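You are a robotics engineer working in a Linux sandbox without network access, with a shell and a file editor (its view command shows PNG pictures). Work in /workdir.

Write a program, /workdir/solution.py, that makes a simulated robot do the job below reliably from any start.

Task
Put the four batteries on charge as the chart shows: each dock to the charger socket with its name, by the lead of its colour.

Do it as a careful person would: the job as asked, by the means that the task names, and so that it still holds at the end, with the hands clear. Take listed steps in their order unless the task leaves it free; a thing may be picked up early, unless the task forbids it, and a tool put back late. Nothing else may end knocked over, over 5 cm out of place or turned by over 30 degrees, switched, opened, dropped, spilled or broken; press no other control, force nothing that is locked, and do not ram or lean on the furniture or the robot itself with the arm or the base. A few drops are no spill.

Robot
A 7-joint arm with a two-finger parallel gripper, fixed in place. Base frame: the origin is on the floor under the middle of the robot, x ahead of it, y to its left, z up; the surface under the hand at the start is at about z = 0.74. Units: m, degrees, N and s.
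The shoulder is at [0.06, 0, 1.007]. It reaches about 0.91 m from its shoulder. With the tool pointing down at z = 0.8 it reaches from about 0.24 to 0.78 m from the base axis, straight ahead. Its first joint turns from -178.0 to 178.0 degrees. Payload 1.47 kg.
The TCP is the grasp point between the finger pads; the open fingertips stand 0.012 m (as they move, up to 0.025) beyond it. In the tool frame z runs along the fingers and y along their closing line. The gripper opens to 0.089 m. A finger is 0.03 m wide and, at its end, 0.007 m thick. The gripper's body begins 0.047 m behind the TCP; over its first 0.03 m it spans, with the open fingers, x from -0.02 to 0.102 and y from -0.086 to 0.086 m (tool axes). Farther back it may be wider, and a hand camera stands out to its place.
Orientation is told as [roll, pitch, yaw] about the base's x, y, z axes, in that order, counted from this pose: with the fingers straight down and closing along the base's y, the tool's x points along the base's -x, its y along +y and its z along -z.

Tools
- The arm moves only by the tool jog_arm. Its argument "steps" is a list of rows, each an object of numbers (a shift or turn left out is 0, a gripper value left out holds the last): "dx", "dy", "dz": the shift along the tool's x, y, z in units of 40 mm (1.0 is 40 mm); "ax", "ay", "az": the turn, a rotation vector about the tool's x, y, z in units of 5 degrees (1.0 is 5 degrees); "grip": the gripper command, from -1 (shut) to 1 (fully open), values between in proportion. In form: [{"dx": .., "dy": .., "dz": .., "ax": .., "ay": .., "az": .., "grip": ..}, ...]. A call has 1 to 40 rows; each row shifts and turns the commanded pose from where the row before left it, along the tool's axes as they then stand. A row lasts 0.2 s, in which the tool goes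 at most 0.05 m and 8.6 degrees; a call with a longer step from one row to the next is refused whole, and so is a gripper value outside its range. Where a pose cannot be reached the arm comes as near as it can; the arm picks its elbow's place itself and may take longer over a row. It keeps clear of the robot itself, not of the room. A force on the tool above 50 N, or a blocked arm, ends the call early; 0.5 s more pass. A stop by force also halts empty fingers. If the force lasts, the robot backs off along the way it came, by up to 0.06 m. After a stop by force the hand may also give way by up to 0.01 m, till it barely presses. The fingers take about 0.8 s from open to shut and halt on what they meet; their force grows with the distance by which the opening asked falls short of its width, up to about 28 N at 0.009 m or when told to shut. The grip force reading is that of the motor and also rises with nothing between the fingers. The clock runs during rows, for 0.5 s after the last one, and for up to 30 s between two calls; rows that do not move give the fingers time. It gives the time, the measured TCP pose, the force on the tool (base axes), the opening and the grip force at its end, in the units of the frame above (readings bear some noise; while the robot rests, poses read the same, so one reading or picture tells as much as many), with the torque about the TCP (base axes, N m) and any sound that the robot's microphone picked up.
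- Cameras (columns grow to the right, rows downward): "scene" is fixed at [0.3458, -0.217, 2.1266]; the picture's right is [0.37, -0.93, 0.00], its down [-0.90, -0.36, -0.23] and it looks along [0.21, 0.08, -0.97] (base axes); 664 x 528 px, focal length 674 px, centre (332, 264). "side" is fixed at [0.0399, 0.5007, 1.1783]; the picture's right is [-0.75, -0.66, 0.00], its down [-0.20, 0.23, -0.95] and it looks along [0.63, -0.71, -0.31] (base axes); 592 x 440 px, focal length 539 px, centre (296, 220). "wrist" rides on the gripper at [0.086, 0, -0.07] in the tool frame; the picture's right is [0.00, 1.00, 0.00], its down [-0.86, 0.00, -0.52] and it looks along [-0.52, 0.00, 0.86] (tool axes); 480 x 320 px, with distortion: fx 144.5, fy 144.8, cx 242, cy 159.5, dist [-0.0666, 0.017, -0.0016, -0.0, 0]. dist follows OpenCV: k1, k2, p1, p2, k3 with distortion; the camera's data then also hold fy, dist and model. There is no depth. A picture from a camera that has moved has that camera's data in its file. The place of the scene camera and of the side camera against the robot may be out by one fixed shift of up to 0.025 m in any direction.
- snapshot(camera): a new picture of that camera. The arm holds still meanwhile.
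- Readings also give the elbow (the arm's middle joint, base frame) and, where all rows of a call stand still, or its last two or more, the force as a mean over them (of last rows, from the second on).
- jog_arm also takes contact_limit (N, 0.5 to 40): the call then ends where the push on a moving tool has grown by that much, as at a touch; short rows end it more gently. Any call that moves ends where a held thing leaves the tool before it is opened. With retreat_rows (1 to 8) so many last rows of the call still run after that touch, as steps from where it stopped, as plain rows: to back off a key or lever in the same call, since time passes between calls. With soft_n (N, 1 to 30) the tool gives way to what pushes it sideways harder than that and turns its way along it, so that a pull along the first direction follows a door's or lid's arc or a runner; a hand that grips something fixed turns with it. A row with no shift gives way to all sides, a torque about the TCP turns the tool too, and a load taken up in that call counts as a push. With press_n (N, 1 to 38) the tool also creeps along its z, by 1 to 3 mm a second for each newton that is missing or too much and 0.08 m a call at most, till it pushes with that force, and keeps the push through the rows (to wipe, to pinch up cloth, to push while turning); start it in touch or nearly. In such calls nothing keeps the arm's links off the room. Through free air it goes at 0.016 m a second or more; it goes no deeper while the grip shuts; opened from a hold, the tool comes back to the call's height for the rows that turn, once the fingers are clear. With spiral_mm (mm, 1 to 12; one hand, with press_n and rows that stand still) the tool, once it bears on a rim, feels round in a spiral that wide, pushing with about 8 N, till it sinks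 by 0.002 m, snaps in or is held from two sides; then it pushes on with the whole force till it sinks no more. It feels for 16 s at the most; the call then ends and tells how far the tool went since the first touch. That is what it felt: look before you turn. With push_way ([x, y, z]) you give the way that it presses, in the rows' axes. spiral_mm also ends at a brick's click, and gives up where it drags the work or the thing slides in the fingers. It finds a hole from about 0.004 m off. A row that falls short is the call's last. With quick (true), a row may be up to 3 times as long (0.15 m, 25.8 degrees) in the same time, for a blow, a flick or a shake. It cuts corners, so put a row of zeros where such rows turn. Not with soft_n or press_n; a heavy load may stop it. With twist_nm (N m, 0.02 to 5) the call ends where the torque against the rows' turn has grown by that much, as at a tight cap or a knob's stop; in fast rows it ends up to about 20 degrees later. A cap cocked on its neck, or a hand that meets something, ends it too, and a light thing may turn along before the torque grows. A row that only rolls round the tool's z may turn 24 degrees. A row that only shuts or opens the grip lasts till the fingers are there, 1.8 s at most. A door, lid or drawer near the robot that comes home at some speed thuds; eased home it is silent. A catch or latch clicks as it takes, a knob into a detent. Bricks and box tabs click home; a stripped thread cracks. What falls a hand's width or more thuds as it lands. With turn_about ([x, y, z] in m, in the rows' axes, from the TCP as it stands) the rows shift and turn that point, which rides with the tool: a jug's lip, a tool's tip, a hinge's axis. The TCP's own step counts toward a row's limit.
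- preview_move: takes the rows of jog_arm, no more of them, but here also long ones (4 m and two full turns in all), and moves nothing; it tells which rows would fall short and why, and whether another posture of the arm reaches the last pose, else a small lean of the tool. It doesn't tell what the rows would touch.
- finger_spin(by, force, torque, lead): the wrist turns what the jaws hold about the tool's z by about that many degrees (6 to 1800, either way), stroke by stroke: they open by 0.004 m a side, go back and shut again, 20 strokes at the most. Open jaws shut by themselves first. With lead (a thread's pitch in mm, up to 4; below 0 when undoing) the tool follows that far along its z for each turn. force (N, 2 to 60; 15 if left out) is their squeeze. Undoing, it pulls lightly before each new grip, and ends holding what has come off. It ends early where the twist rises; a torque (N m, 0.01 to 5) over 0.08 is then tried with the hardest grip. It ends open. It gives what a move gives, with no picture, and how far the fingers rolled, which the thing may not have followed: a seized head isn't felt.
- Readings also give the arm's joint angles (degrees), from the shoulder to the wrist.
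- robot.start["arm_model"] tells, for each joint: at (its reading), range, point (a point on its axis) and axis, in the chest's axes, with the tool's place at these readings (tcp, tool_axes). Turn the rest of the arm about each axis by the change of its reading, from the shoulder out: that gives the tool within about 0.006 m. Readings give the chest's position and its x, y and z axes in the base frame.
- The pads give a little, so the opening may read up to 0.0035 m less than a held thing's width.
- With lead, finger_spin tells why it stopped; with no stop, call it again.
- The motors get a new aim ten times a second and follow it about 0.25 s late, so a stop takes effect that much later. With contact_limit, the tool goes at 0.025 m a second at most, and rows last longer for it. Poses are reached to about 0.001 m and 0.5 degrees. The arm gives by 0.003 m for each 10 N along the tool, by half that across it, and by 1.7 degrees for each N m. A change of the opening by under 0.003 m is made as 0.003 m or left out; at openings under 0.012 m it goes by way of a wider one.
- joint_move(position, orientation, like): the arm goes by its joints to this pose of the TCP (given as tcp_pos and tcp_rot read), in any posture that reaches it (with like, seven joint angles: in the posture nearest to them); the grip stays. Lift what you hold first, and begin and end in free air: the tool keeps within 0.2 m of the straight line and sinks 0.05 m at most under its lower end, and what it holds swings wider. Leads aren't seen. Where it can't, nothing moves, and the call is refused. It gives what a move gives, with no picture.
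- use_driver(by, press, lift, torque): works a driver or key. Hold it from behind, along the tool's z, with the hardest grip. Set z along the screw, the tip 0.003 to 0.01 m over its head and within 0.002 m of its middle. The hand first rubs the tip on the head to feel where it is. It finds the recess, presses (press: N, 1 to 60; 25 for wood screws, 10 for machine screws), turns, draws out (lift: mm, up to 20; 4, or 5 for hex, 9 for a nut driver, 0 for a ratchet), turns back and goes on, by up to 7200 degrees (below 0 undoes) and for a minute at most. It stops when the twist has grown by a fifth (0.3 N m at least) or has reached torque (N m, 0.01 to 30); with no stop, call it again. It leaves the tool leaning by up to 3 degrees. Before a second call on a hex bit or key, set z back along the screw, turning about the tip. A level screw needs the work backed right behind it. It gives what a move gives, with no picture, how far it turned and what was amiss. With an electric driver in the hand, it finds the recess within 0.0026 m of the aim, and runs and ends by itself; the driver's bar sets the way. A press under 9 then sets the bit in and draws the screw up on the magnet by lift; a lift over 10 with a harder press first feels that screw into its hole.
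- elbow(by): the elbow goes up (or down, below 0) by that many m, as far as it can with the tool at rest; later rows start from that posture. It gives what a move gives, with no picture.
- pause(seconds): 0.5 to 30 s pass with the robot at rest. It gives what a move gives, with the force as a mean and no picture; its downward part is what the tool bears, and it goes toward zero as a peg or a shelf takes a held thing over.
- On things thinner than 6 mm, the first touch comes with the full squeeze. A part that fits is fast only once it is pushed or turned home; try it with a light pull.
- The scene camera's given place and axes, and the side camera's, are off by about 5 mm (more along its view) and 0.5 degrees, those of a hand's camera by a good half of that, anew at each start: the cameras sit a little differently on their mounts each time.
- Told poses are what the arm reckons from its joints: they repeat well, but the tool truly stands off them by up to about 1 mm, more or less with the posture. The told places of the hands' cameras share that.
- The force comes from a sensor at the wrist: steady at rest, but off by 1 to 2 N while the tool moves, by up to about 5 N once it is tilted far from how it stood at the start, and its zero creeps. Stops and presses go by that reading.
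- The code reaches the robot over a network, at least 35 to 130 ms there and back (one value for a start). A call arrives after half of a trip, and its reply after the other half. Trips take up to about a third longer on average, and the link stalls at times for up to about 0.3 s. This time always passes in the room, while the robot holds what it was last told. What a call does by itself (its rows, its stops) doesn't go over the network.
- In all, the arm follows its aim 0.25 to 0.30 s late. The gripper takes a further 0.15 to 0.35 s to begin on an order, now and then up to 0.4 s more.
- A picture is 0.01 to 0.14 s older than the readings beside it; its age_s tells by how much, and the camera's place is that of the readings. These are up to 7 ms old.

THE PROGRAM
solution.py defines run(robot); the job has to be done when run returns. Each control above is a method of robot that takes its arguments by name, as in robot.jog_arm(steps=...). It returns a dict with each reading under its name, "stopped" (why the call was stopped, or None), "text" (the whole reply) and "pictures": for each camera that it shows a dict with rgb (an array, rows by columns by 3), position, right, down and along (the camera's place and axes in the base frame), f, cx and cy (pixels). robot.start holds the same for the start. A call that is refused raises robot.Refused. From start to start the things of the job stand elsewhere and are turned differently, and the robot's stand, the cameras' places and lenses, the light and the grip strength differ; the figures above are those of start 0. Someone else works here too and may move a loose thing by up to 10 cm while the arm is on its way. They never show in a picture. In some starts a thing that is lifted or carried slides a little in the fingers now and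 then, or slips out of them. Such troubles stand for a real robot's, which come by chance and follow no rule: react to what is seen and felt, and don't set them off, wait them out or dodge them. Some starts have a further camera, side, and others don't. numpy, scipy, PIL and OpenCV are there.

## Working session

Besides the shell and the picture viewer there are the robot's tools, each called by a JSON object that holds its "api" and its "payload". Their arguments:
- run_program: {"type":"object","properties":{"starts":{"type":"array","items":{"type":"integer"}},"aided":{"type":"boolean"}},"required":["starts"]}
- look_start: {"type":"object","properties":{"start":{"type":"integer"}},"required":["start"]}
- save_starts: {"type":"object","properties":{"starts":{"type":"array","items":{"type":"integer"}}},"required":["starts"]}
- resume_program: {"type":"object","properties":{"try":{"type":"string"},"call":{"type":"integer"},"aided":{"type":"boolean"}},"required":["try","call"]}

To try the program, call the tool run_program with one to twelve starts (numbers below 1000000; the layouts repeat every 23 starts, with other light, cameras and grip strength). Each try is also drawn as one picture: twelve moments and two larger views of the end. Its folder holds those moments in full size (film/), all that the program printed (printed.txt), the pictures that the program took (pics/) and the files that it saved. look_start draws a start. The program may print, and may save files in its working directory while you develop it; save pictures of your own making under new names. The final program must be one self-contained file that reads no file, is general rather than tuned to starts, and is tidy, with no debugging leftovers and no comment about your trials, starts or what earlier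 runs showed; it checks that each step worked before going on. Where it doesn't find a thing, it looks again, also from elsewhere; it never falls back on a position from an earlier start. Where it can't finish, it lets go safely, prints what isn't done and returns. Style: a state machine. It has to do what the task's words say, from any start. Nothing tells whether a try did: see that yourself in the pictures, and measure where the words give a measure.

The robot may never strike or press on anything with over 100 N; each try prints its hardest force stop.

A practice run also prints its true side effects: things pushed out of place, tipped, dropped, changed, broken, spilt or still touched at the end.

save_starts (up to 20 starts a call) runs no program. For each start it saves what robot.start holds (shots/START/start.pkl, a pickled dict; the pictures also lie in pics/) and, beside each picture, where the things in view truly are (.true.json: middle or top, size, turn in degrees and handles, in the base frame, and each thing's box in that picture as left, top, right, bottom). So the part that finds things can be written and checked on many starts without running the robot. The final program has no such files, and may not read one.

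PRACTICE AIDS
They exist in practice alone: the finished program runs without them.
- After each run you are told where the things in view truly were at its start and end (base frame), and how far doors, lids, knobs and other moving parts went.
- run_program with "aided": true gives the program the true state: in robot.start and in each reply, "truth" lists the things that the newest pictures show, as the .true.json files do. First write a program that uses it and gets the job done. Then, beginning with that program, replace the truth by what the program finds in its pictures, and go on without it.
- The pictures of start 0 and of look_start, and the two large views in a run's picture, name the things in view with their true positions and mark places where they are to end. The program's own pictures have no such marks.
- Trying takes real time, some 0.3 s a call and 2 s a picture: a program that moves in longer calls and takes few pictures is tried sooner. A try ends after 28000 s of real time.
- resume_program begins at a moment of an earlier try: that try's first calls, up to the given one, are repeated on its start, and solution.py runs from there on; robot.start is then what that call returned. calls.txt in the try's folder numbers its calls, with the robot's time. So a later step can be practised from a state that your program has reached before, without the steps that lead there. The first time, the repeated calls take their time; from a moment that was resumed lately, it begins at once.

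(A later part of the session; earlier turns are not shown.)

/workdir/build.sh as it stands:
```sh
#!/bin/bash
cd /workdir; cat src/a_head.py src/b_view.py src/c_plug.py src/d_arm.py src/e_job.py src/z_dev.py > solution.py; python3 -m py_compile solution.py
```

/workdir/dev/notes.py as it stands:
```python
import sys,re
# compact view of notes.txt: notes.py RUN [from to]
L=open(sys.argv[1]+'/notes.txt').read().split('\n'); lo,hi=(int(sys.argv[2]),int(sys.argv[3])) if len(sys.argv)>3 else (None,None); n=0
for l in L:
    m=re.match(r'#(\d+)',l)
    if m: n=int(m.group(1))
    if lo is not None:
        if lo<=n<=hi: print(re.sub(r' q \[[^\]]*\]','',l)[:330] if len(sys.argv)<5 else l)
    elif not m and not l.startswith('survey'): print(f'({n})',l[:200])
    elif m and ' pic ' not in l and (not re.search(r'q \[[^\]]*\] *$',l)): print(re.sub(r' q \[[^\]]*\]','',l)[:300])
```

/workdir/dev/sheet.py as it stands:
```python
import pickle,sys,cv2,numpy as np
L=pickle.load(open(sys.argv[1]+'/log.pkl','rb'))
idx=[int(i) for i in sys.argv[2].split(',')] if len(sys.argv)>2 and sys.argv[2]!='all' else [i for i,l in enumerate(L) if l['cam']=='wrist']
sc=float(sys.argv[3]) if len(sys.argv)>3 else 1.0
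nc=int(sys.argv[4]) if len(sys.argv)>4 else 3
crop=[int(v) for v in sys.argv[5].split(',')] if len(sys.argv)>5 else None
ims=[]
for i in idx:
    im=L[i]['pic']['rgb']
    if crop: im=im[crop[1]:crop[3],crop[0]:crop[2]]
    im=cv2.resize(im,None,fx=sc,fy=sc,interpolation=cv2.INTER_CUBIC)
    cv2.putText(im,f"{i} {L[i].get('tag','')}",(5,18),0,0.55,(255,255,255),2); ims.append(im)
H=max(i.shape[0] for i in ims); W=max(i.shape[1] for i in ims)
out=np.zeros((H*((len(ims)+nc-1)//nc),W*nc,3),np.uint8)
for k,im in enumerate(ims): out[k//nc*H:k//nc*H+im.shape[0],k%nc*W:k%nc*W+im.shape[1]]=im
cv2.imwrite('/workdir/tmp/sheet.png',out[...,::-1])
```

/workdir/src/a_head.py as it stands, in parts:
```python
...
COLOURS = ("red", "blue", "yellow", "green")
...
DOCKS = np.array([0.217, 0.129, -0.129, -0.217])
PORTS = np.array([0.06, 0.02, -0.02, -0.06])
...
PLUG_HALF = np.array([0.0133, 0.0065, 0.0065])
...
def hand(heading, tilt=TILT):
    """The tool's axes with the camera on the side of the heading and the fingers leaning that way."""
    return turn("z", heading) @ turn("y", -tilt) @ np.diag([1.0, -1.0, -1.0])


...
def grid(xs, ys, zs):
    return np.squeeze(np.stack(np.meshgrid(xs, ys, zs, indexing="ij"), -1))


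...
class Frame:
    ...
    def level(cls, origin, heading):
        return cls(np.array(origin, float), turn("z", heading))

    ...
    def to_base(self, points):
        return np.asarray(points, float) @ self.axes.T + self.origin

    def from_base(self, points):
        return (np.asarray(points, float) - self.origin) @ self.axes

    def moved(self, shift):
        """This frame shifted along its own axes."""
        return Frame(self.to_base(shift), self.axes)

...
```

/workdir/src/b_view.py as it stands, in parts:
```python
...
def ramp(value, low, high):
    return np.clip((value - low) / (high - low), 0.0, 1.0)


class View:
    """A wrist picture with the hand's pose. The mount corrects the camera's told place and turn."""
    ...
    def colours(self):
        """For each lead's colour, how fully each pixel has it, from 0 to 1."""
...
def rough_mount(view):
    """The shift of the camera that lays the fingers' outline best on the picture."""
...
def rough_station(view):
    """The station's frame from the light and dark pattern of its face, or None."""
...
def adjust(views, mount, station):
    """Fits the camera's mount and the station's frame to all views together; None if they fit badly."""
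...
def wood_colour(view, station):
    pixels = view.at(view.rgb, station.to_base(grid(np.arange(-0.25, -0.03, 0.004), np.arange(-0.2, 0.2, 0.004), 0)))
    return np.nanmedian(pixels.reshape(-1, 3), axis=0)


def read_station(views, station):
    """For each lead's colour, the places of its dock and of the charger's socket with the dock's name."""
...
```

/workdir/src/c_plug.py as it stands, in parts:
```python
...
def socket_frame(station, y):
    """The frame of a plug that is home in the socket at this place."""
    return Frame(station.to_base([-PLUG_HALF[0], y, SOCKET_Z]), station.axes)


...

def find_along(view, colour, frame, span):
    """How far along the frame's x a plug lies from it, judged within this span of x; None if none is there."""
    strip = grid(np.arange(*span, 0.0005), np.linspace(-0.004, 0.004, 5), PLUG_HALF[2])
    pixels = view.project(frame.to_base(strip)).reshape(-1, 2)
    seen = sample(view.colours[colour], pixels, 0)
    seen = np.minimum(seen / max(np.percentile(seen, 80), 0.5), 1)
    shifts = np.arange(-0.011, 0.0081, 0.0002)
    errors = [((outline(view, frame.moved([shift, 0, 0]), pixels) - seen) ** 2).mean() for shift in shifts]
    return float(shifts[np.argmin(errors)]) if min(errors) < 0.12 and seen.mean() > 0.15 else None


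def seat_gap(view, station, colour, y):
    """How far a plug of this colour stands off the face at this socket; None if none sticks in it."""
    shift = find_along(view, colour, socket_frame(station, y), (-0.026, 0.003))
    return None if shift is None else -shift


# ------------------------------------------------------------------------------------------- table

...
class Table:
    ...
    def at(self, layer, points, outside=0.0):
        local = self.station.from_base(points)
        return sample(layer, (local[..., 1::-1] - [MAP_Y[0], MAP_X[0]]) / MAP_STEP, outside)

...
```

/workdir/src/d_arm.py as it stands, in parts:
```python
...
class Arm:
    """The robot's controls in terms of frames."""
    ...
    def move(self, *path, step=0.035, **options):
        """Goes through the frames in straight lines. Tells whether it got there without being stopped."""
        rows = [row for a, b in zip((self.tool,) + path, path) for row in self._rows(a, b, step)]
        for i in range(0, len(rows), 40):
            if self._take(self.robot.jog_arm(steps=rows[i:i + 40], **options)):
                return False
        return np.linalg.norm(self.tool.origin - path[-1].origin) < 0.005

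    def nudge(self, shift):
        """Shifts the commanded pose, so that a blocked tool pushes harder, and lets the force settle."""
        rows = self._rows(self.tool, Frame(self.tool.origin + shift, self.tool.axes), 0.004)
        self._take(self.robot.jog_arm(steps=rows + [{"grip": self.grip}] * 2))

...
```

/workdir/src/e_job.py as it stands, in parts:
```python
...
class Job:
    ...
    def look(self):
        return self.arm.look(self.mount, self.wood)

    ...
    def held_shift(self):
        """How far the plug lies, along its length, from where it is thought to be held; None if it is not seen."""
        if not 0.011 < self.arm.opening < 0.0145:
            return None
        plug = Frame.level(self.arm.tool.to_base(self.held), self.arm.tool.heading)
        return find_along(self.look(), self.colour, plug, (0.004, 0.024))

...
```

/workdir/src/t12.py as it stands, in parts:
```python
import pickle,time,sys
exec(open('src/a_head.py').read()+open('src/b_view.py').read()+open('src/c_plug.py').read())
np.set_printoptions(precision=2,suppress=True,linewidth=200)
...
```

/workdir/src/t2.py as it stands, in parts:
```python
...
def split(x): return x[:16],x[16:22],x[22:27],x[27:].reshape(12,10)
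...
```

View /workdir/runs/010_start9/film.png

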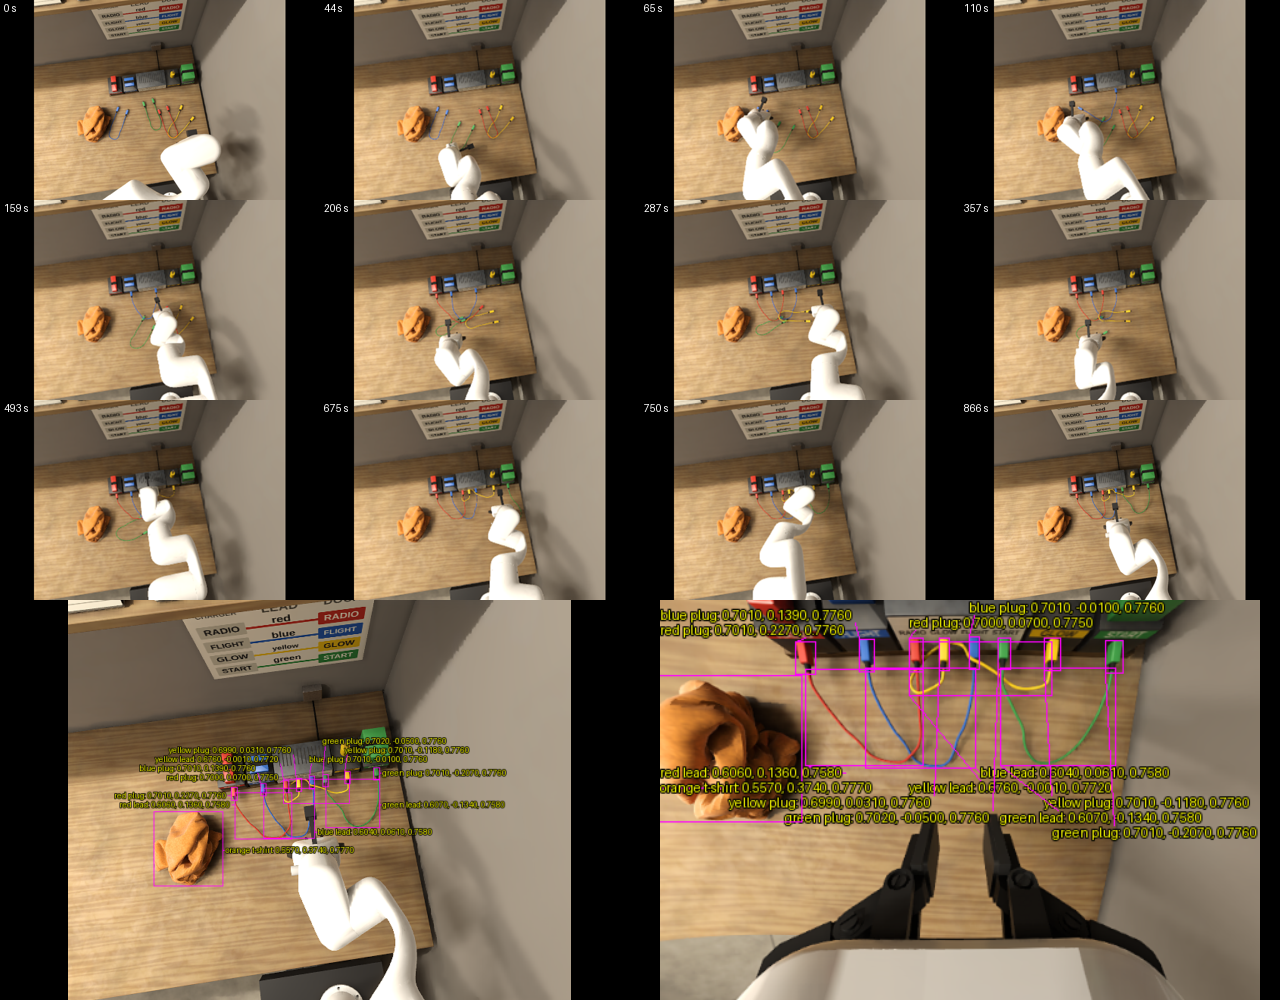

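```bash
cd /workdir; grep -E '^#' runs/010_start9/notes.txt | grep -v ' pic ' | sed -E 's/ F \[[^]]*\] w [^ ]+ [^ ]+//' | awk '$2=="move"||$2=="settle"' | cut -c1-100 | awk 'NR%3==0 || /settle/' | head -75; grep ' pic ' runs/010_start9/notes.txt | awk '{printf "%s:%s ", $1,$3}' | cut -c400-1300
```

```text
#3 settle t9 [0.4998 -0.0003 0.9599] [0.2 25.1 -180] q [0 -20 0 148 0 27 0] 
#10 move t17 [0.594 -0.106 0.8103] [-0.1 20.1 -179.6] q [-15 18 4 129 12 12 -23] 
#16 move t24 [0.5267 0.0107 0.9103] [-0.1 16.9 -179.7] q [16 -6 -15 139 -3 29 3] 
#22 move t34 [0.4799 -0.0019 0.7661] [0.1 0 139.6] q [11 13 -10 139 5 27 36] 
#27 move t48 [0.3656 0.1507 0.8085] [-0.1 0 102.3] q [27 -6 -1 154 0 31 104] 
#33 move t60 [0.537 0.1838 0.8253] [0 20.1 180] q [38 12 -17 135 -15 14 37] 
#40 move t81 [0.6712 -0.0069 0.801] [0.2 20.1 -179.7] q [3 29 -3 114 5 16 -5] 
#56 move t101 [0.615 -0.0079 0.8395] [-0.2 20.4 -179.9] q [3 16 -4 127 5 16 -5] 
#62 move t108 [0.5626 0.2202 0.8247] [0.1 19.8 -179.7] q [14 18 9 125 -31 21 50] 
#69 move t126 [0.6701 0.141 0.8002] [0.2 19.8 -179.6] q [9 32 4 109 -18 20 28] 
#84 move t145 [0.6151 0.1407 0.8401] [0.2 19.8 -179.8] q [10 19 4 121 -18 20 29] 
#90 move t152 [0.5108 -0.0168 0.8254] [0.2 19.9 179.9] q [-2 2 0 149 2 8 -4] 
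#97 move t174 [0.6709 0.2283 0.8008] [0.3 20.2 -179.8] q [29 36 -8 102 -7 23 29] 
#113 move t193 [0.6152 0.2278 0.8401] [-0.1 20 -180] q [32 23 -9 114 -10 23 33] 
#119 move t200 [0.5564 -0.1193 0.87] [0.1 16.8 -179.9] q [17 7 -31 132 17 26 -28] 
#125 move t209 [0.4456 -0.1195 0.8904] [-0.1 16.8 -179.9] q [30 -23 -51 151 -24 29 -1] 
#131 move t218 [0.5913 -0.0176 0.7701] [0 20.1 130] q [58 43 -54 123 41 24 27] 
#147 move t245 [0.6743 0.0716 0.8387] [0.4 20.1 -180] q [43 33 -38 110 35 26 -15] 
#153 move t252 [0.4151 0.0112 0.9106] [0 17 -179.7] q [43 -38 -43 157 -41 41 32] 
#159 move t261 [0.4451 0.1412 0.8912] [-0.2 17 -179.9] q [149 23 -124 150 25 30 3] 
#165 move t272 [0.5712 0.105 0.7823] [0 0 153.1] q [153 -32 -139 114 -30 43 59] stopped in row 1: th
#170 settle t280 [0.4452 0.0409 0.9882] [0 20.3 -179.9] q [6 -31 0 149 -3 42 9] 
#175 move t287 [0.5557 -0.1193 0.8699] [0 16.8 -180] q [3 6 -17 132 13 25 -25] 
#181 move t295 [0.4456 -0.1197 0.8896] [-0.4 17.2 -179.9] q [17 -19 -38 152 -11 27 -11] 
#187 move t305 [0.5648 0.1088 0.8195] [-0.2 0 159.1] q [31 21 -19 116 10 43 25] 
#193 move t314 [0.5556 -0.1193 0.8699] [0.2 17 179.9] q [27 8 -41 132 20 26 -30] 
#199 move t322 [0.4454 -0.118 0.8908] [0.1 17 -179.8] q [38 -28 -59 150 -35 32 6] 
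#205 move t332 [0.5069 0.1368 0.7657] [-0.1 0 115.2] q [50 23 -32 128 22 33 65] 
#210 move t342 [0.4249 0.1308 0.8081] [-0.1 0.1 156.6] q [51 1 -31 145 1 33 42] 
#216 move t352 [0.5557 -0.1179 0.8707] [0 17 -179.9] q [101 -14 -116 132 -17 25 -2] 
#222 move t360 [0.4444 -0.119 0.8894] [0 17 179.9] q [134 17 -151 151 27 30 -39] 
#228 move t370 [0.5216 0.0019 0.7659] [-0.1 0 -98.5] q [135 -26 -136 128 -31 35 -58] 
#233 move t380 [0.4405 -0.0085 0.8078] [0.1 -0.1 -65.2] q [94 0 -95 147 -1 32 -115] 
#236 settle t389 [0.446 0.0419 0.99] [0.1 19.9 -179.7] q [6 -31 0 148 -3 43 8] 
#237 move t391 [0.5257 0.0116 0.9099] [-0.3 17 -179.7] q [5 -6 -4 140 -1 29 1] 
#244 move t401 [0.5763 -0.0325 0.7949] [-0.1 19.9 94.1] q [34 27 -33 118 -7 37 96] 
#250 move t417 [0.6776 -0.1175 0.7994] [0 19.9 -179.7] q [-11 32 0 109 10 19 -20] 
#267 move t438 [0.525 0.011 0.9105] [-0.1 17.1 -179.8] q [-2 -6 3 140 0 29 0] 
#274 move t449 [0.4652 -0.0047 0.7945] [0 20 46.1] q [-20 17 26 127 -24 55 157] 
#280 move t469 [0.6763 0.0316 0.8007] [-0.2 20.1 180] q [-2 30 5 112 -10 17 10] 
#304 move t500 [0.6619 0.0317 0.8183] [-0.2 19.9 179.9] q [-2 26 5 115 -9 18 10] 
#319 move t521 [0.6524 0.0325 0.8302] [0 20.2 -179.9] q [-2 23 5 118 -8 18 10] 
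#325 move t528 [0.4154 0.0107 0.9099] [-0.1 17 -179.8] q [-3 -29 5 160 4 32 -1] 
#331 move t535 [0.4452 0.1406 0.8902] [0 17.1 -179.7] q [15 -14 6 151 -10 27 30] 
#338 move t546 [0.4594 0.1009 0.7948] [0 19.9 113.2] q [-4 9 25 139 -40 38 121] 
#344 move t571 [0.6773 -0.2046 0.8016] [0.2 20 -179.8] q [-27 36 8 102 4 22 -25] 
#360 move t592 [0.5261 0.0117 0.91] [0 16.9 -179.7] q [-16 -6 18 139 3 29 -1] 
#366 move t600 [0.5544 0.1423 0.8713] [0.1 17.2 -179.8] q [2 7 14 131 -15 26 28] 
#372 move t608 [0.4681 0.0523 0.825] [0 19.9 -179.9] q [-3 -3 10 156 -11 7 17] 
#378 move t623 [0.5005 -0.1084 0.7805] [-0.1 0.2 111] q [-11 15 -2 132 0 32 54] 
#383 move t633 [0.5252 0.0117 0.9097] [-0.1 16.8 -179.9] q [-6 -6 8 139 1 29 0] 
#389 move t640 [0.5547 0.1418 0.8688] [0.3 17.1 -179.7] q [9 7 7 131 -13 25 28] 
#395 move t648 [0.4376 -0.0508 0.8245] [-0.1 20 -179.9] q [10 -9 -19 163 1 6 -11] 
#401 move t660 [0.4868 -0.149 0.7806] [-0.1 0 108.5] q [0 16 -19 132 10 32 44] 
#406 move t670 [0.5255 0.0121 0.9098] [0.1 16.8 -179.6] q [7 -6 -5 139 -2 29 2] 
#412 move t678 [0.5544 0.1418 0.8709] [0.1 17.1 -179.7] q [27 7 -11 131 -8 25 23] 
#418 move t685 [0.4232 -0.092 0.8241] [-0.2 20.2 -179.8] q [23 -13 -44 163 -13 7 -9] 
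#424 move t695 [0.4786 -0.1156 0.8162] [0.4 19.1 -109.7] q [91 -21 -113 136 0 36 -94] 
#427 settle t702 [0.4462 0.0404 0.9904] [0 19.8 -179.7] q [6 -31 0 148 -3 43 8] 
#428 move t704 [0.5255 0.0121 0.9103] [-0.1 16.9 -179.7] q [5 -6 -4 139 -1 29 2] 
#434 move t712 [0.5551 0.1431 0.8696] [0.2 17.1 -180] q [23 7 -6 131 -10 25 25] 
#440 move t719 [0.4233 -0.093 0.8243] [0.3 19.6 -179.8] q [19 -12 -39 163 -9 7 -11] 
#447 move t740 [0.6701 -0.0472 0.8007] [0.2 20.2 -179.5] q [39 42 -48 109 61 32 -46] 
#462 move t758 [0.6157 -0.048 0.8403] [0.2 19.9 -179.5] q [50 30 -57 122 55 30 -44] 
#468 move t765 [0.5565 -0.1191 0.8701] [-0.2 16.9 179.9] q [63 47 -87 126 71 55 -61] 
#474 move t774 [0.445 -0.1002 0.8909] [0.2 16.7 -179.5] q [50 -40 -67 149 -52 42 20] stopped in row 
#480 move t782 [0.6161 -0.1211 0.8507] [0 20.1 -179.5] q [108 -33 -120 119 -47 29 17] stopped in row
#485 settle t788 [0.4469 0.0433 0.991] [-0.1 20 179.8] q [6 -31 0 148 -2 42 9] 
#490 move t795 [0.5563 -0.1186 0.8689] [0 16.9 -179.9] q [2 6 -16 132 13 25 -25] 
#496 move t803 [0.4456 -0.1191 0.8896] [-0.2 17.1 -179.8] q [16 -19 -37 152 -11 27 -11] 
#502 move t811 [0.6165 -0.1608 0.8397] [0.1 20.2 -179.6] q [-7 20 -9 120 23 21 -36] 
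#508 move t819 [0.4151 0.0105 0.9104] [0.1 16.9 -179.5] q [17 -30 -17 159 -16 33 13] 
#514 move t827 [0.445 0.1402 0.8901] [0 17.1 -179.9] q [48 -15 -27 150 -26 30 42] 
#520 move t836 [0.6153 0.0113 0.8407] [0 19.9 -179.7] q [36 19 -33 125 27 19 -18] 
#526 move t842 [0.5251 0.0116 0.9092] [-0.3 17.2 180] q [55 -10 -53 139 -17 30 13] 
3:54 #215:55 #217:56 #219:57 #221:58 #223:59 #225:60 #238:61 #240:62 #242:63 #247:64 #249:65 #266:66 #268:67 #270:68 #272:69 #277:70 #279:71 #302:72 #322:73 #324:74 #326:75 #328:76 #330:77 #332:78 #334:79 #336:80 #341:81 #343:82 #359:83 #361:84 #363:85 #365:86 #367:87 #369:88 #371:89 #373:90 #384:91 #386:92 #388:93 #390:94 #392:95 #394:96 #396:97 #407:98 #409:99 #411:100 #413:101 #415:102 #417:103 #419:104 #429:105 #431:106 #433:107 #435:108 #437:109 #439:110 #441:111 #446:112 #448:113 #463:114 #465:115 #467:116 #469:117 #471:118 #473:119 #475:120 #477:121 #479:122 #481:123 #483:124 #487:125 #489:126 #491:127 #493:128 #495:129 #497:130 #499:131 #501:132 #503:133 #505:134 #507:135 #509:136 #511:137 #513:138 #515:139 #517:140 #519:141 #521:142 #523:143 #525:144 #527:145 #529:146 #531:147 #533:148 #535:149 #537:150 #539:151 #541:152 #543:153 
```

```bash
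cd /workdir; python3 dev/sheet.py runs/010_start9 67,71,72,73,121,122,33,34,39 1 3
```

```text
(no output)
```

View /workdir/tmp/sheet.png

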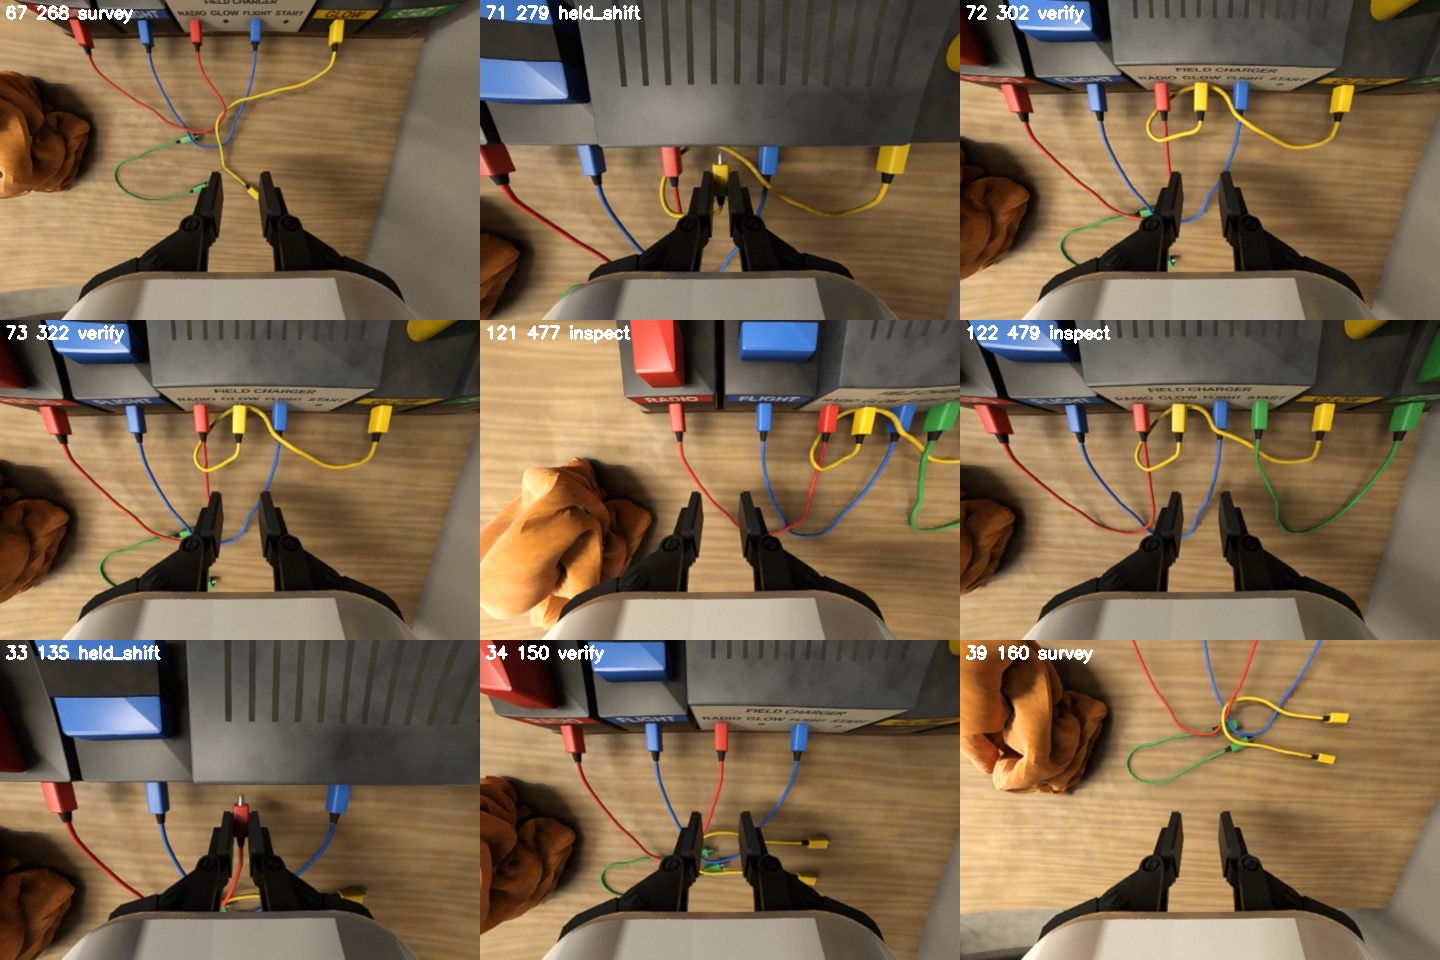

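```bash
cd /workdir; cat > dev/load.py <<'EOF'
import pickle,time,sys,glob
exec(''.join(open(f'/workdir/src/{n}.py').read() for n in 'a_head b_view c_plug d_arm e_job'.split()))
np.set_printoptions(precision=3,suppress=True,linewidth=200)
def note(*a): print('   ',*a)
def load(run):
    L=pickle.load(open(f'{run}/log.pkl','rb'))
    V=[View(l['pic'],Frame(l['p'],l['R']),l['w']) for l in L]
    V[3].mount=mount=rough_mount(V[0]); st=rough_station(V[3])
    mount,st=adjust(V[:5],mount,st); wood=wood_colour(V[0],st)
    for v in V: v.mount=mount; v.wood=wood
    return L,V,st,read_station(V[:5],st)
EOF
cat > dev/t14.py <<'EOF'
exec(open('dev/load.py').read())
for run in sys.argv[1:]:
    L,V,st,W=load(run)
    idx=[i for i,l in enumerate(L) if 'inspect' in l['tag']][:3]
    for i,ys in zip(idx,(DOCKS[:2],PORTS,DOCKS[2:])):
        for y in ys:
            c=[c for c in W if y in W[c]][0]; v=V[i]; f=socket_frame(st,y)
            xs=np.arange(-0.028,0.0121,0.001)
            m=v.at(v.colours[c],f.to_base(grid(xs,np.linspace(-.004,.004,5),0.0065)),0).mean(axis=1)
            b=v.at(v.value,f.to_base(grid(xs,[-.001,0,.001],0.004)),0).mean(axis=1)/v.wood.max()
            g=seat_gap(v,st,c,y)
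            print(run[-2:],c.ljust(6),str(y).ljust(6),''.join(str(min(9,int(p*10))) for p in m),''.join(str(min(9,int(p*7))) for p in b),g and round(g*1000,1))
EOF
OMP_NUM_THREADS=1 python3 dev/t14.py runs/010_start0 runs/010_start4 runs/010_start9; grep survey runs/010_start9/notes.txt | grep -v '^#' | head -2 | cut -c1-420;  python3 dev/notes.py runs/010_start4 | cut -c1-170 | grep -v -E 'inspect|nudge|held|carried|verify'
```

```text
t0 red    0.217  22221110000001566666666666667777777777767 99998743332223479999999999999999999999999 0.2
t0 blue   0.129  44444320000004899999999999999999999999999 77776421222212368999999999999999999999988 0.8
t0 red    0.06   32222110000000367777777777788888888888886 99999753222222358999999999999999999999999 -0.6
t0 yellow 0.02   33221111000000676677777777777888888888875 99999963222222369999999999999999999999999 -0.2
t0 blue   -0.02  33333200000027999999999999999999999999997 77765322222113689999999999999999999999997 1.2
t0 green  -0.06  34443320000004799999999999999999999999998 55554322222211357888888888888888888888776 0.6
t0 yellow -0.129 33332121000000475677777778888888888888877 99999963222222259999999999999999999999999 -0.6
t0 green  -0.217 44433210000005899999999999999999999999999 55554322221111357777777777777777777766665 0.8
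t4 red    0.217  22211100000002454444444455555555555555556 88888654333333579999999999999999999999999 0.2
t4 blue   0.129  44433210000003799999999999999999999999999 66665432212112368999999999999999999999998 0.6
t4 red    0.06   22111000000014665555555555565566666666542 77765321111123689999999999999999999999997 1.0
t4 yellow 0.02   22221100000014666777777777777778888888763 99998632211123699999999999999999999999999 0.6
t4 blue   -0.02  33444331000002699999999999999999999999999 66666542212111246899999999999999999998887 -0.2
t4 green  -0.06  44333321000002799999999999999999999999999 55544322221111235777777777777777777776666 0.2
t4 yellow -0.129 32221110000003676666666677777777777777767 99998642111112479999999999999999999999999 0.2
t4 green  -0.217 44444332000000379999999999999999999999999 55555432221111124566666666666666666666665 -0.8
t9 red    0.217  22221100000000242111111122222223333344444 99988765544443458999999999999999999999999 None
t9 blue   0.129  33333310000001599999999999999999999999999 77777532222222246899999999999999999999988 -0.6
t9 red    0.06   22111000000003322222233333333334444444432 66787544333333589999999999999999999999998 None
t9 yellow 0.02   21111000000276544444444444444455555554341 67642111111126999999999999999999999999985 None
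t9 blue   -0.02  33333310000000015789999999999999999999999 66665421124799753567777777777777777777777 -3.2
t9 green  -0.06  44444431000000289999999999999999999999999 55555432111111124566666666666666666666666 -1.2
t9 yellow -0.129 33321110000005878888888888888999999999988 77776421111111379999999999999999999999999 0.2
t9 green  -0.217 44444310000003899999999999999999999999999 44444211111111235666666666666666666666665 0.2
survey 2 {red:[[-0.1408 -0.023 12.96 0.9856] [-0.1265 -0.07583 12.84 0.9558]] blue:[[-0.08812 0.2261 -28.75 0.863] [-0.1144 0.1724 -28.16 0.8398]] yellow:[[-0.1334 -0.156 -29.07 0.993] [-0.2106 -0.2107 -45.69 0.983]] green:[[-0.06202 0.007198 19.62 1.03] [-0.07321 0.06571 10.96 1.029]]}
survey 2 {red:[[-0.1265 -0.07637 14.06 0.9564] [-0.1401 -0.02819 13.31 0.9492]] blue:[[-0.08844 0.2257 -27.15 0.8709] [-0.1145 0.1719 -27.42 0.8491]] yellow:[[-0.1333 -0.1568 -28.66 1.002] [-0.2108 -0.2113 -48.07 0.9884]] green:[[-0.2272 0.02491 -36.65 1.018] [-0.1956 0.1074 -39.06 0.8761]]}
(15) station [0.7157 -0.09072 0.7397] -0.1874 {red:[0.217 0.06] blue:[0.129 -0.02] yellow:[-0.129 0.02] green:[-0.217 -0.06]}
(19) stage red for yellow True
(19) drag red [-0.2303 0.04476 0.02635] 9.513 8.755 to [-0.335 0.1 0.02835] 10.63
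(23) taken True 0.0033
(34) approach yellow 0.02 [-0.09754 -0.2034] 30.52 1.001 None
(34) tow True
(34) drag yellow [-0.1504 -0.2265 0.02635] 18.52 2.189 to [-0.17 -0.16 0.02835] -36.02
(38) taken True 0.0036
(49) approach yellow 0.02 [-0.1153 -0.1913] -21.4 1.022 [5.693 0.028]
(65) push yellow 0.02 home -0.7:0 0.5:2 1.7:4 3.0:5 3.9:8 4.9:11 6.8:12 8.3:12 [-12 0.9 1.6]
(79) approach yellow -0.129 [-0.1067 -0.1842] -60.52 1.023 [0 0.028]
(96) push yellow -0.129 home -0.6:-0 0.8:-0 1.8:3 2.7:4 4.3:7 4.9:10 5.9:13 7.4:14 9.5:14 [-14.2 3.3 4.4]
(108) approach green -0.217 [-0.06114 0.06206] -17.9 1.075 [0.5773 0.028]
(126) push green -0.217 home -0.5:0 1.4:1 2.2:3 3.0:5 4.3:7 5.1:10 6.1:13 6.6:16 8.7:15 10.8:16 [-15.5 4.2 2.9]
(138) approach green -0.06 [-0.07748 0.005677] 55.17 0.9971 [64.03 0.019]
(138) tow True
(138) drag green [-0.1094 -0.04273 0.02635] 61.17 0 to [-0.11 -0.08 0.02835] 73.78
(142) taken True 0.0036
(153) approach green -0.06 [-0.08764 -0.02783] 61.56 1.052 [0 0.028]
(170) push green -0.06 home -1.0:-0 0.5:2 1.3:5 2.6:7 3.5:8 4.0:13 4.8:17 7.1:15 9.2:16 [-16 2 4]
(182) approach red 0.217 [-0.1715 0.02074] -33.83 0.9876 [0 0.028]
(198) push red 0.217 home -0.9:0 0.1:1 1.3:4 2.8:5 3.5:8 4.1:11 4.7:13 8.5:9 [-9.2 -0.6 1.5]
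(210) approach red 0.06 [-0.1991 -0.01306] -94.62 0.9733 [0 0.028]
(225) push red 0.06 home -1.3:0 -0.1:3 0.8:4 2.5:4 3.6:7 4.4:10 7.2:8 [-7.6 0.4 0.9]
(237) approach blue -0.02 [-0.1569 0.141] -2.505 1.041 [102.5 0.019]
(237) tow True
(237) drag blue [-0.2148 0.1438 0.02635] -2.505 0 to [-0.305 0.12 0.02835] 8.319
(241) taken True 0.0033
(252) approach blue -0.02 [-0.2414 0.1161] -16.52 1.073 [0.4287 0.028]
(268) push blue -0.02 home -1.2:-0 0.5:2 1.1:6 3.3:5 4.5:8 5.1:10 7.7:8 9.4:9 [-9 0.3 -0.4]
(282) approach blue 0.129 [-0.1792 0.1928] 87.41 1.034 [0.9101 0.028]
(299) push blue 0.129 home -1.2:1 -0.2:4 1.0:6 2.0:9 2.3:10 3.0:14 3.9:18 4.4:20 8.4:17 [-16.7 -0.5 4.1]
(312) 
```

```bash
cd /workdir; python3 - <<'EOF'
s=open('src/c_plug.py').read()
old=s[s.index('def find_along('):s.index('# ------------------------------------------------------------------------------------------- table')]
new='''def find_end(view, colour, frame, end):
    """How far along the frame's x a plug lies from it, by its front (1) or rear (-1) edge; None if none is there."""
    shifts = np.arange(-0.011, 0.0081, 0.0002)
    strip = grid(end * PLUG_HALF[0] + shifts, np.linspace(-0.004, 0.004, 5), PLUG_HALF[2])
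    offsets = grid(end * np.arange(0.0003, 0.003, 0.0006), 0, 0)[:, None, None]
    coloured = ramp(view.colours[colour], 0.03, 0.15)

    def mean(image, side):
        return view.at(image, frame.to_base(strip + side * offsets), 0).mean(axis=(0, 2))

    best = (mean(coloured * view.value, -1) - mean(coloured * view.value, 1)).argmax()
    return float(shifts[best]) if mean(coloured, -1)[best] > 0.7 and 0 < best < len(shifts) - 1 else None


def seat_gap(view, station, colour, y):
    """How far a plug of this colour stands off the face at this socket; None if none sticks in it."""
    shift = find_end(view, colour, socket_frame(station, y), -1)
    return None if shift is None else -shift


'''
s=s.replace(old,new); open('src/c_plug.py','w').write(s)
s=open('src/e_job.py').read()
s=s.replace("find_along(self.look(), self.colour, plug, (0.004, 0.024))","find_end(self.look(), self.colour, plug, 1)"); open('src/e_job.py','w').write(s)
EOF
cat > dev/t15.py <<'EOF'
exec(open('dev/load.py').read())
for run in sys.argv[1:]:
    L,V,st,W=load(run); out=[]; out2=[]
    for i,(l,v) in enumerate(zip(L,V)):
        if l['w']<0.015:
            f=Frame.level(v.tool.origin,v.tool.heading).moved([0.013,0,-0.0232])
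            r={c[0]:find_end(v,c,f,1) for c in COLOURS}
            out.append(f'{i}'+''.join(f'{c}{x*1000:+.1f}' for c,x in r.items() if x is not None))
        elif i>4 and l['tag'].split()[1] in('verify','insert','inspect') and len(out2)<14:
            y0=st.from_base(v.tool.origin)[1]
            r={(c,y):seat_gap(v,st,c,y) for c in COLOURS for y in W[c] if abs(y-y0)<0.07}
            out2.append(f'{i}:'+''.join(f'{c[0]}{x*1000:+.1f}' for (c,y),x in r.items() if x is not None))
    print(run,'held',*out); print('   seats',*out2)
EOF
OMP_NUM_THREADS=1 python3 dev/t15.py runs/007_start0 runs/010_start0 runs/010_start4 runs/010_start9; python3 -c "
import pickle; L=pickle.load(open('/workdir/runs/010_start9/log.pkl','rb')); print(L[5]['truth'][:3] if isinstance(L[5]['truth'],list) else L[5]['truth'])" | cut -c1-900
```

```text
runs/007_start0 held 7b+2.0 8b+1.8 9 12r+1.6 13r+1.4 17r+0.6 18r+1.8 22y+2.0 23y+1.8 27y-0.6 28y+1.0 32g+0.2 33g+0.4 37g+2.0 38g+0.6 42b+2.4 43b+1.8 46 47 48 51b+2.6 52b+1.2 58b-10.0 59b-10.0
   seats 14:r+0.6 19:r+0.4 24:r-0.2b+2.6y-0.0 29:y-0.4 34:g-0.8 39:b+2.8y-0.0g-0.4
runs/010_start0 held 10b+2.8 11b+2.2 16b+2.8 17b+2.2 22r+1.4 23r+0.8 28r+0.4 29r+1.6 34y+2.8 35y+2.8 40y-0.2 41y+1.4 46g+1.4 47g+1.0 57g+1.6 58g+1.2
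   seats 12:b+1.4 18:b-0.0 24:r+0.4 30:r+0.2b-0.0 36:r-0.4b+1.4y-0.4 42:y-0.0 48:g+1.0 59:b+1.2y-0.2g+0.8 60:r-0.0b+0.4 61:r-0.4b+1.2y+0.2g+0.4 62:y-0.2g+1.2
runs/010_start4 held 13y+1.4 14y+1.6 19y+1.0 20y+0.4 25g+1.0 26g+1.0 34g+2.4 35g+1.2 40r+1.4 41r+1.0 46r+1.6 47r+2.2 55b+2.2 56b+1.8 61b+2.2 62b+2.8
   seats 15:y+1.2 21:y+0.4 27:g-0.4 36:y+0.8g-0.0 42:r+1.4 48:r+1.8y+1.6 57:b-0.4y+1.0g+0.2 63:r+1.8b+0.4 64:r+0.2b+0.4 65:r+1.2b-0.0y+1.2g+0.4 66:y+0.6g-0.2
runs/010_start9 held 10b+0.4 11b+0.4 16b+1.2 17b+0.2 22r+1.2 23r+1.0 32r+0.8 33r+1.2 64y-0.4 65y+0.2 70y+0.2 71y+1.8 81g+1.2 82g+1.8 112g+2.6 113g+0.8
   seats 12:b-0.6 18:b+0.2 24:r+0.2 34:r+0.6b+0.2 66:y+0.4 72:r+0.4b-0.4y+1.2 73:r+1.2b-0.4y+3.0 83:g+0.4 114:b-1.2y+0.6g-0.4 121:r+0.6b-0.2 122:r+0.8b-1.6y+2.8g-0.6 123:y+0.6 124:r+1.0y+2.2 131:r+0.4b+0.4
[{'name': 'red lead', 'centre': [0.48, -0.061, 0.744], 'corners': [[0.413, -0.055, 0.742], [0.422, -0.096, 0.742], [0.568, -0.069, 0.747], [0.554, -0.016, 0.746]], 'top_z': 0.747}, {'name': 'red plug', 'centre': [0.574, -0.012, 0.746], 'size': [0.013, 0.013, 0.046], 'yaw': -78.0, 'tilt': 90, 'foot_top_z': [0.74, 0.753]}, {'name': 'red plug', 'centre': [0.588, -0.065, 0.747], 'size': [0.013, 0.013, 0.046], 'yaw': -78.0, 'tilt': 89, 'foot_top_z': [0.74, 0.754]}]
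```

```bash
cd /workdir; python3 dev/notes.py runs/010_start0 125 141 | cut -c1-130; python3 dev/notes.py runs/010_start0 266 277 | cut -c1-130; cat > src/x3.py <<'EOF'
def note(*a): pass
def run(robot):
    a=Arm(robot); a.grip=-1
    way=np.array([1.,0,0]); 
    p=a.tool.origin+[0.007,0,0]
    a.move(Frame(p,hand(-0.1)),step=0.005)
    rest=a.force; f=np.zeros(3)
    for i in range(14):
        side=f*[0,1,1]
        a.nudge(0.002*way+0.00025*side)
        f=a.force-rest
        print(np.round((a.tool.origin-p)*1000,1),np.round(f,1),round(a.tool.heading,1),a.snapped)
        if a.snapped or f[0]<-34: break
EOF
cat src/a_head.py src/b_view.py src/c_plug.py src/d_arm.py src/x3.py > solution.py
```

```text
#125 move t209 [0.6704 -0.0309 0.8017] [0 20.3 179.9] F [-0.4 -0.6 -0.3] w 0.0132 27.6 
#126 pic 29 look<look<held_shift
carried True -0.0022 0.0132
#127 move t210 [0.6763 -0.0302 0.8014] [0.2 19.8 179.9] F [-0.4 -0.4 -0.7] w 0.0129 28.1 
#128 nudge t211 [0.6784 -0.0307 0.8012] [0.2 19.8 180] F [-0.2 -0.7 -0.6] w 0.0129 28.7 
#129 nudge t212 [0.6804 -0.0309 0.8009] [0.2 19.8 179.9] F [-0.8 -0.7 -0.2] w 0.0129 27.5 
#130 nudge t213 [0.6819 -0.0313 0.8007] [0.2 19.7 180] F [-2.4 -0.6 -0.2] w 0.0129 27.6 
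#131 nudge t214 [0.683 -0.0306 0.8013] [0.1 19.7 -180] F [-5.5 -0.2 1.5] w 0.0129 27.6 
#132 nudge t216 [0.684 -0.0306 0.8013] [0.1 19.5 -180] F [-7.6 0.2 2] w 0.0129 28 
#133 nudge t217 [0.685 -0.0305 0.8011] [0.1 19.3 180] F [-9.8 0 3.4] w 0.0129 27.7 
#134 nudge t218 [0.6853 -0.0305 0.8011] [0.1 19.3 180] F [-13 -0.1 4.6] w 0.0129 27.3 
#135 nudge t219 [0.6855 -0.0305 0.8012] [0.1 19 180] F [-19.4 0.3 6.7] w 0.0129 27.7 
#136 nudge t220 [0.6857 -0.0305 0.8012] [0 18.8 -180] F [-23.1 1.1 8.1] w 0.0129 28 
#137 nudge t221 [0.6859 -0.0305 0.801] [0.1 18.6 180] F [-27 0.6 9.2] w 0.0129 27.9 
#138 nudge t222 [0.6884 -0.0307 0.7997] [0 18.6 180] F [-25.9 0.6 7.7] w 0.0129 27.7 
#139 nudge t224 [0.6889 -0.0307 0.7996] [0 18.2 180] F [-29.4 0.9 8.6] w 0.0129 27.4 
#140 nudge t225 [0.6908 -0.0307 0.7991] [-0.2 18.4 180] F [-28.6 1.1 8.6] w 0.0129 27.6  heard: snap
push red 0.06 home -1.3:-0 0.7:0 2.2:2 3.3:5 4.3:7 5.3:9 5.6:13 5.8:19 6.0:23 6.2:27 8.7:26 9.2:29 11.1:28 [-28.2 1.5 9.3]
#141 nudge t226 [0.6905 -0.0307 0.7986] [-0.1 19.4 180] F [-2.8 0 -5.7] w 0.0129 27.9 
#266 move t430 [0.6767 -0.1514 0.8001] [0 20.1 179.9] F [0.1 -0.7 -0.3] w 0.0129 27.5 
#267 nudge t431 [0.6789 -0.1513 0.8001] [0.1 20.1 179.9] F [0.2 -0.6 -0.1] w 0.0129 27.3 
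#268 nudge t432 [0.6799 -0.1509 0.7997] [0.1 20 179.9] F [-2.5 -0.9 -0.2] w 0.0132 27.8 
#269 nudge t433 [0.6808 -0.151 0.7992] [-0.1 19.7 179.8] F [-4.9 -0.1 -0.2] w 0.0132 27.8 
#270 nudge t434 [0.6819 -0.1505 0.798] [0 19.6 179.8] F [-4.5 -0.7 -1.4] w 0.0132 27.9 
#271 nudge t435 [0.6831 -0.1506 0.7982] [-0.1 19.5 179.9] F [-8.3 0.6 0.3] w 0.0132 27.9 
#272 nudge t437 [0.6842 -0.1506 0.7985] [-0.1 19.3 179.9] F [-10.9 0.7 1.3] w 0.0132 27.2 
#273 nudge t438 [0.6847 -0.1507 0.7987] [-0.2 19.1 180] F [-15 2 2.9] w 0.0132 27.6 
#274 nudge t439 [0.685 -0.1508 0.7987] [-0.2 18.9 179.9] F [-18.8 2 4.4] w 0.0132 28 
#275 nudge t440 [0.6858 -0.1508 0.7989] [-0.3 18.7 179.9] F [-22.3 2.8 6.2] w 0.0129 28.2 
#276 nudge t441 [0.687 -0.1508 0.7989] [-0.3 18.6 179.8] F [-22.2 2.7 5.9] w 0.0129 27.6 
#277 nudge t442 [0.6887 -0.1508 0.7989] [-0.4 18.4 179.8] F [-24.8 3.9 6.8] w 0.0129 27.5  heard: snap
push green -0.06 home -1.2:-0 -0.2:3 0.7:5 1.8:5 3.0:8 4.1:11 4.6:15 4.9:19 5.7:22 6.9:22 8.6:25 [-24.9 4.6 7.1]
```

{"api": "resume_program", "payload": {"try": "010_start0", "call": 125, "aided": true}}

```text
start 0: the program ran to its end; ended at 226 s after 15 calls; force stops 0; side effects: field tx lead b is still touched; picture: runs/011_start0/film.png
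truly, at the start (base frame, m): red lead middle [0.501, -0.184, 0.743]; red plug middle [0.589, -0.12, 0.746], turned -70.0 degrees; red plug middle [0.608, -0.177, 0.746], turned -70.0 degrees; blue lead middle [0.497, 0.078, 0.744]; blue plug middle [0.596, 0.126, 0.746], turned -75.0 degrees; blue plug middle [0.599, 0.074, 0.747], turned -75.0 degrees; yellow lead middle [0.467, -0.249, 0.744]; yellow plug middle [0.57, -0.218, 0.747], turned -87.0 degrees; yellow plug middle [0.572, -0.277, 0.746], turned -90.0 degrees; green lead middle [0.538, 0.016, 0.743]; green plug middle [0.645, 0.008, 0.746], turned -110.0 degrees; green plug middle [0.624, -0.048, 0.746], turned -110.0 degrees; orange t-shirt middle [0.557, 0.274, 0.777], its own corners (two of the hem, then the upper outer ends) [[0.577, 0.219, 0.743], [0.54, 0.273, 0.741], [0.574, 0.367, 0.741], [0.607, 0.295, 0.741]], the middle of its top edge [0.574, 0.313, 0.793], 17% lying open
truly, at the end (base frame, m): red lead middle [0.605, 0.055, 0.763]; red plug middle [0.701, 0.127, 0.776], turned -89.0 degrees; red plug middle [0.698, -0.03, 0.779], turned -90.0 degrees; blue lead middle [0.603, -0.035, 0.764]; blue plug middle [0.701, 0.039, 0.776], turned -90.0 degrees; blue plug middle [0.7, -0.11, 0.776], turned -90.0 degrees; yellow lead middle [0.467, -0.245, 0.743]; yellow plug middle [0.569, -0.216, 0.746], turned -93.0 degrees; yellow plug middle [0.572, -0.277, 0.746], turned -90.0 degrees; green lead middle [0.429, -0.06, 0.743]; green plug middle [0.536, -0.038, 0.746], turned -93.0 degrees; green plug middle [0.529, -0.083, 0.746], turned -84.0 degrees; orange t-shirt middle [0.557, 0.274, 0.777], its own corners (two of the hem, then the upper outer ends) [[0.577, 0.219, 0.743], [0.54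, 0.273, 0.741], [0.574, 0.367, 0.741], [0.607, 0.295, 0.741]], the middle of its top edge [0.574, 0.313, 0.793], 17% lying open
[ 2.  -0.4 -0.5] [-0.2 -0.1  0.1] -0.0 False
[ 3.9 -0.3 -0.2] [ 0.  -0.1 -0.3] -0.0 False
[ 4.9 -0.2 -0.6] [-2.7  0.1  0.4] 0.0 False
[ 5.6  0.3 -0.5] [-6.   0.1  2. ] 0.0 False
[ 6.6  0.  -0.6] [-8.1  0.3  2.2] -0.0 False
[ 7.1 -0.1 -0.5] [-9.9  0.3  2.5] -0.1 False
[ 8.1  0.3 -0.7] [-12.1   1.1   2.7] -0.0 False
[ 8.2  0.3 -0.6] [-16.2   0.8   3. ] -0.1 False
[ 8.4  0.3 -0.4] [-19.8   0.2   3.4] -0.1 False
[ 8.6  0.3 -0.3] [-24.6   0.6   5.5] -0.1 False
[ 8.9 -0.1  0. ] [-28.3   0.7   4.8] -0.1 False
[ 9.1 -0.1  0.2] [-31.7   0.3   5. ] -0.1 False
[9.1 0.1 0.2] [-33.    0.8   4.5] -0.1 False
[11.   0.2  0. ] [-33.8   0.3   3.6] -0.1 False
```

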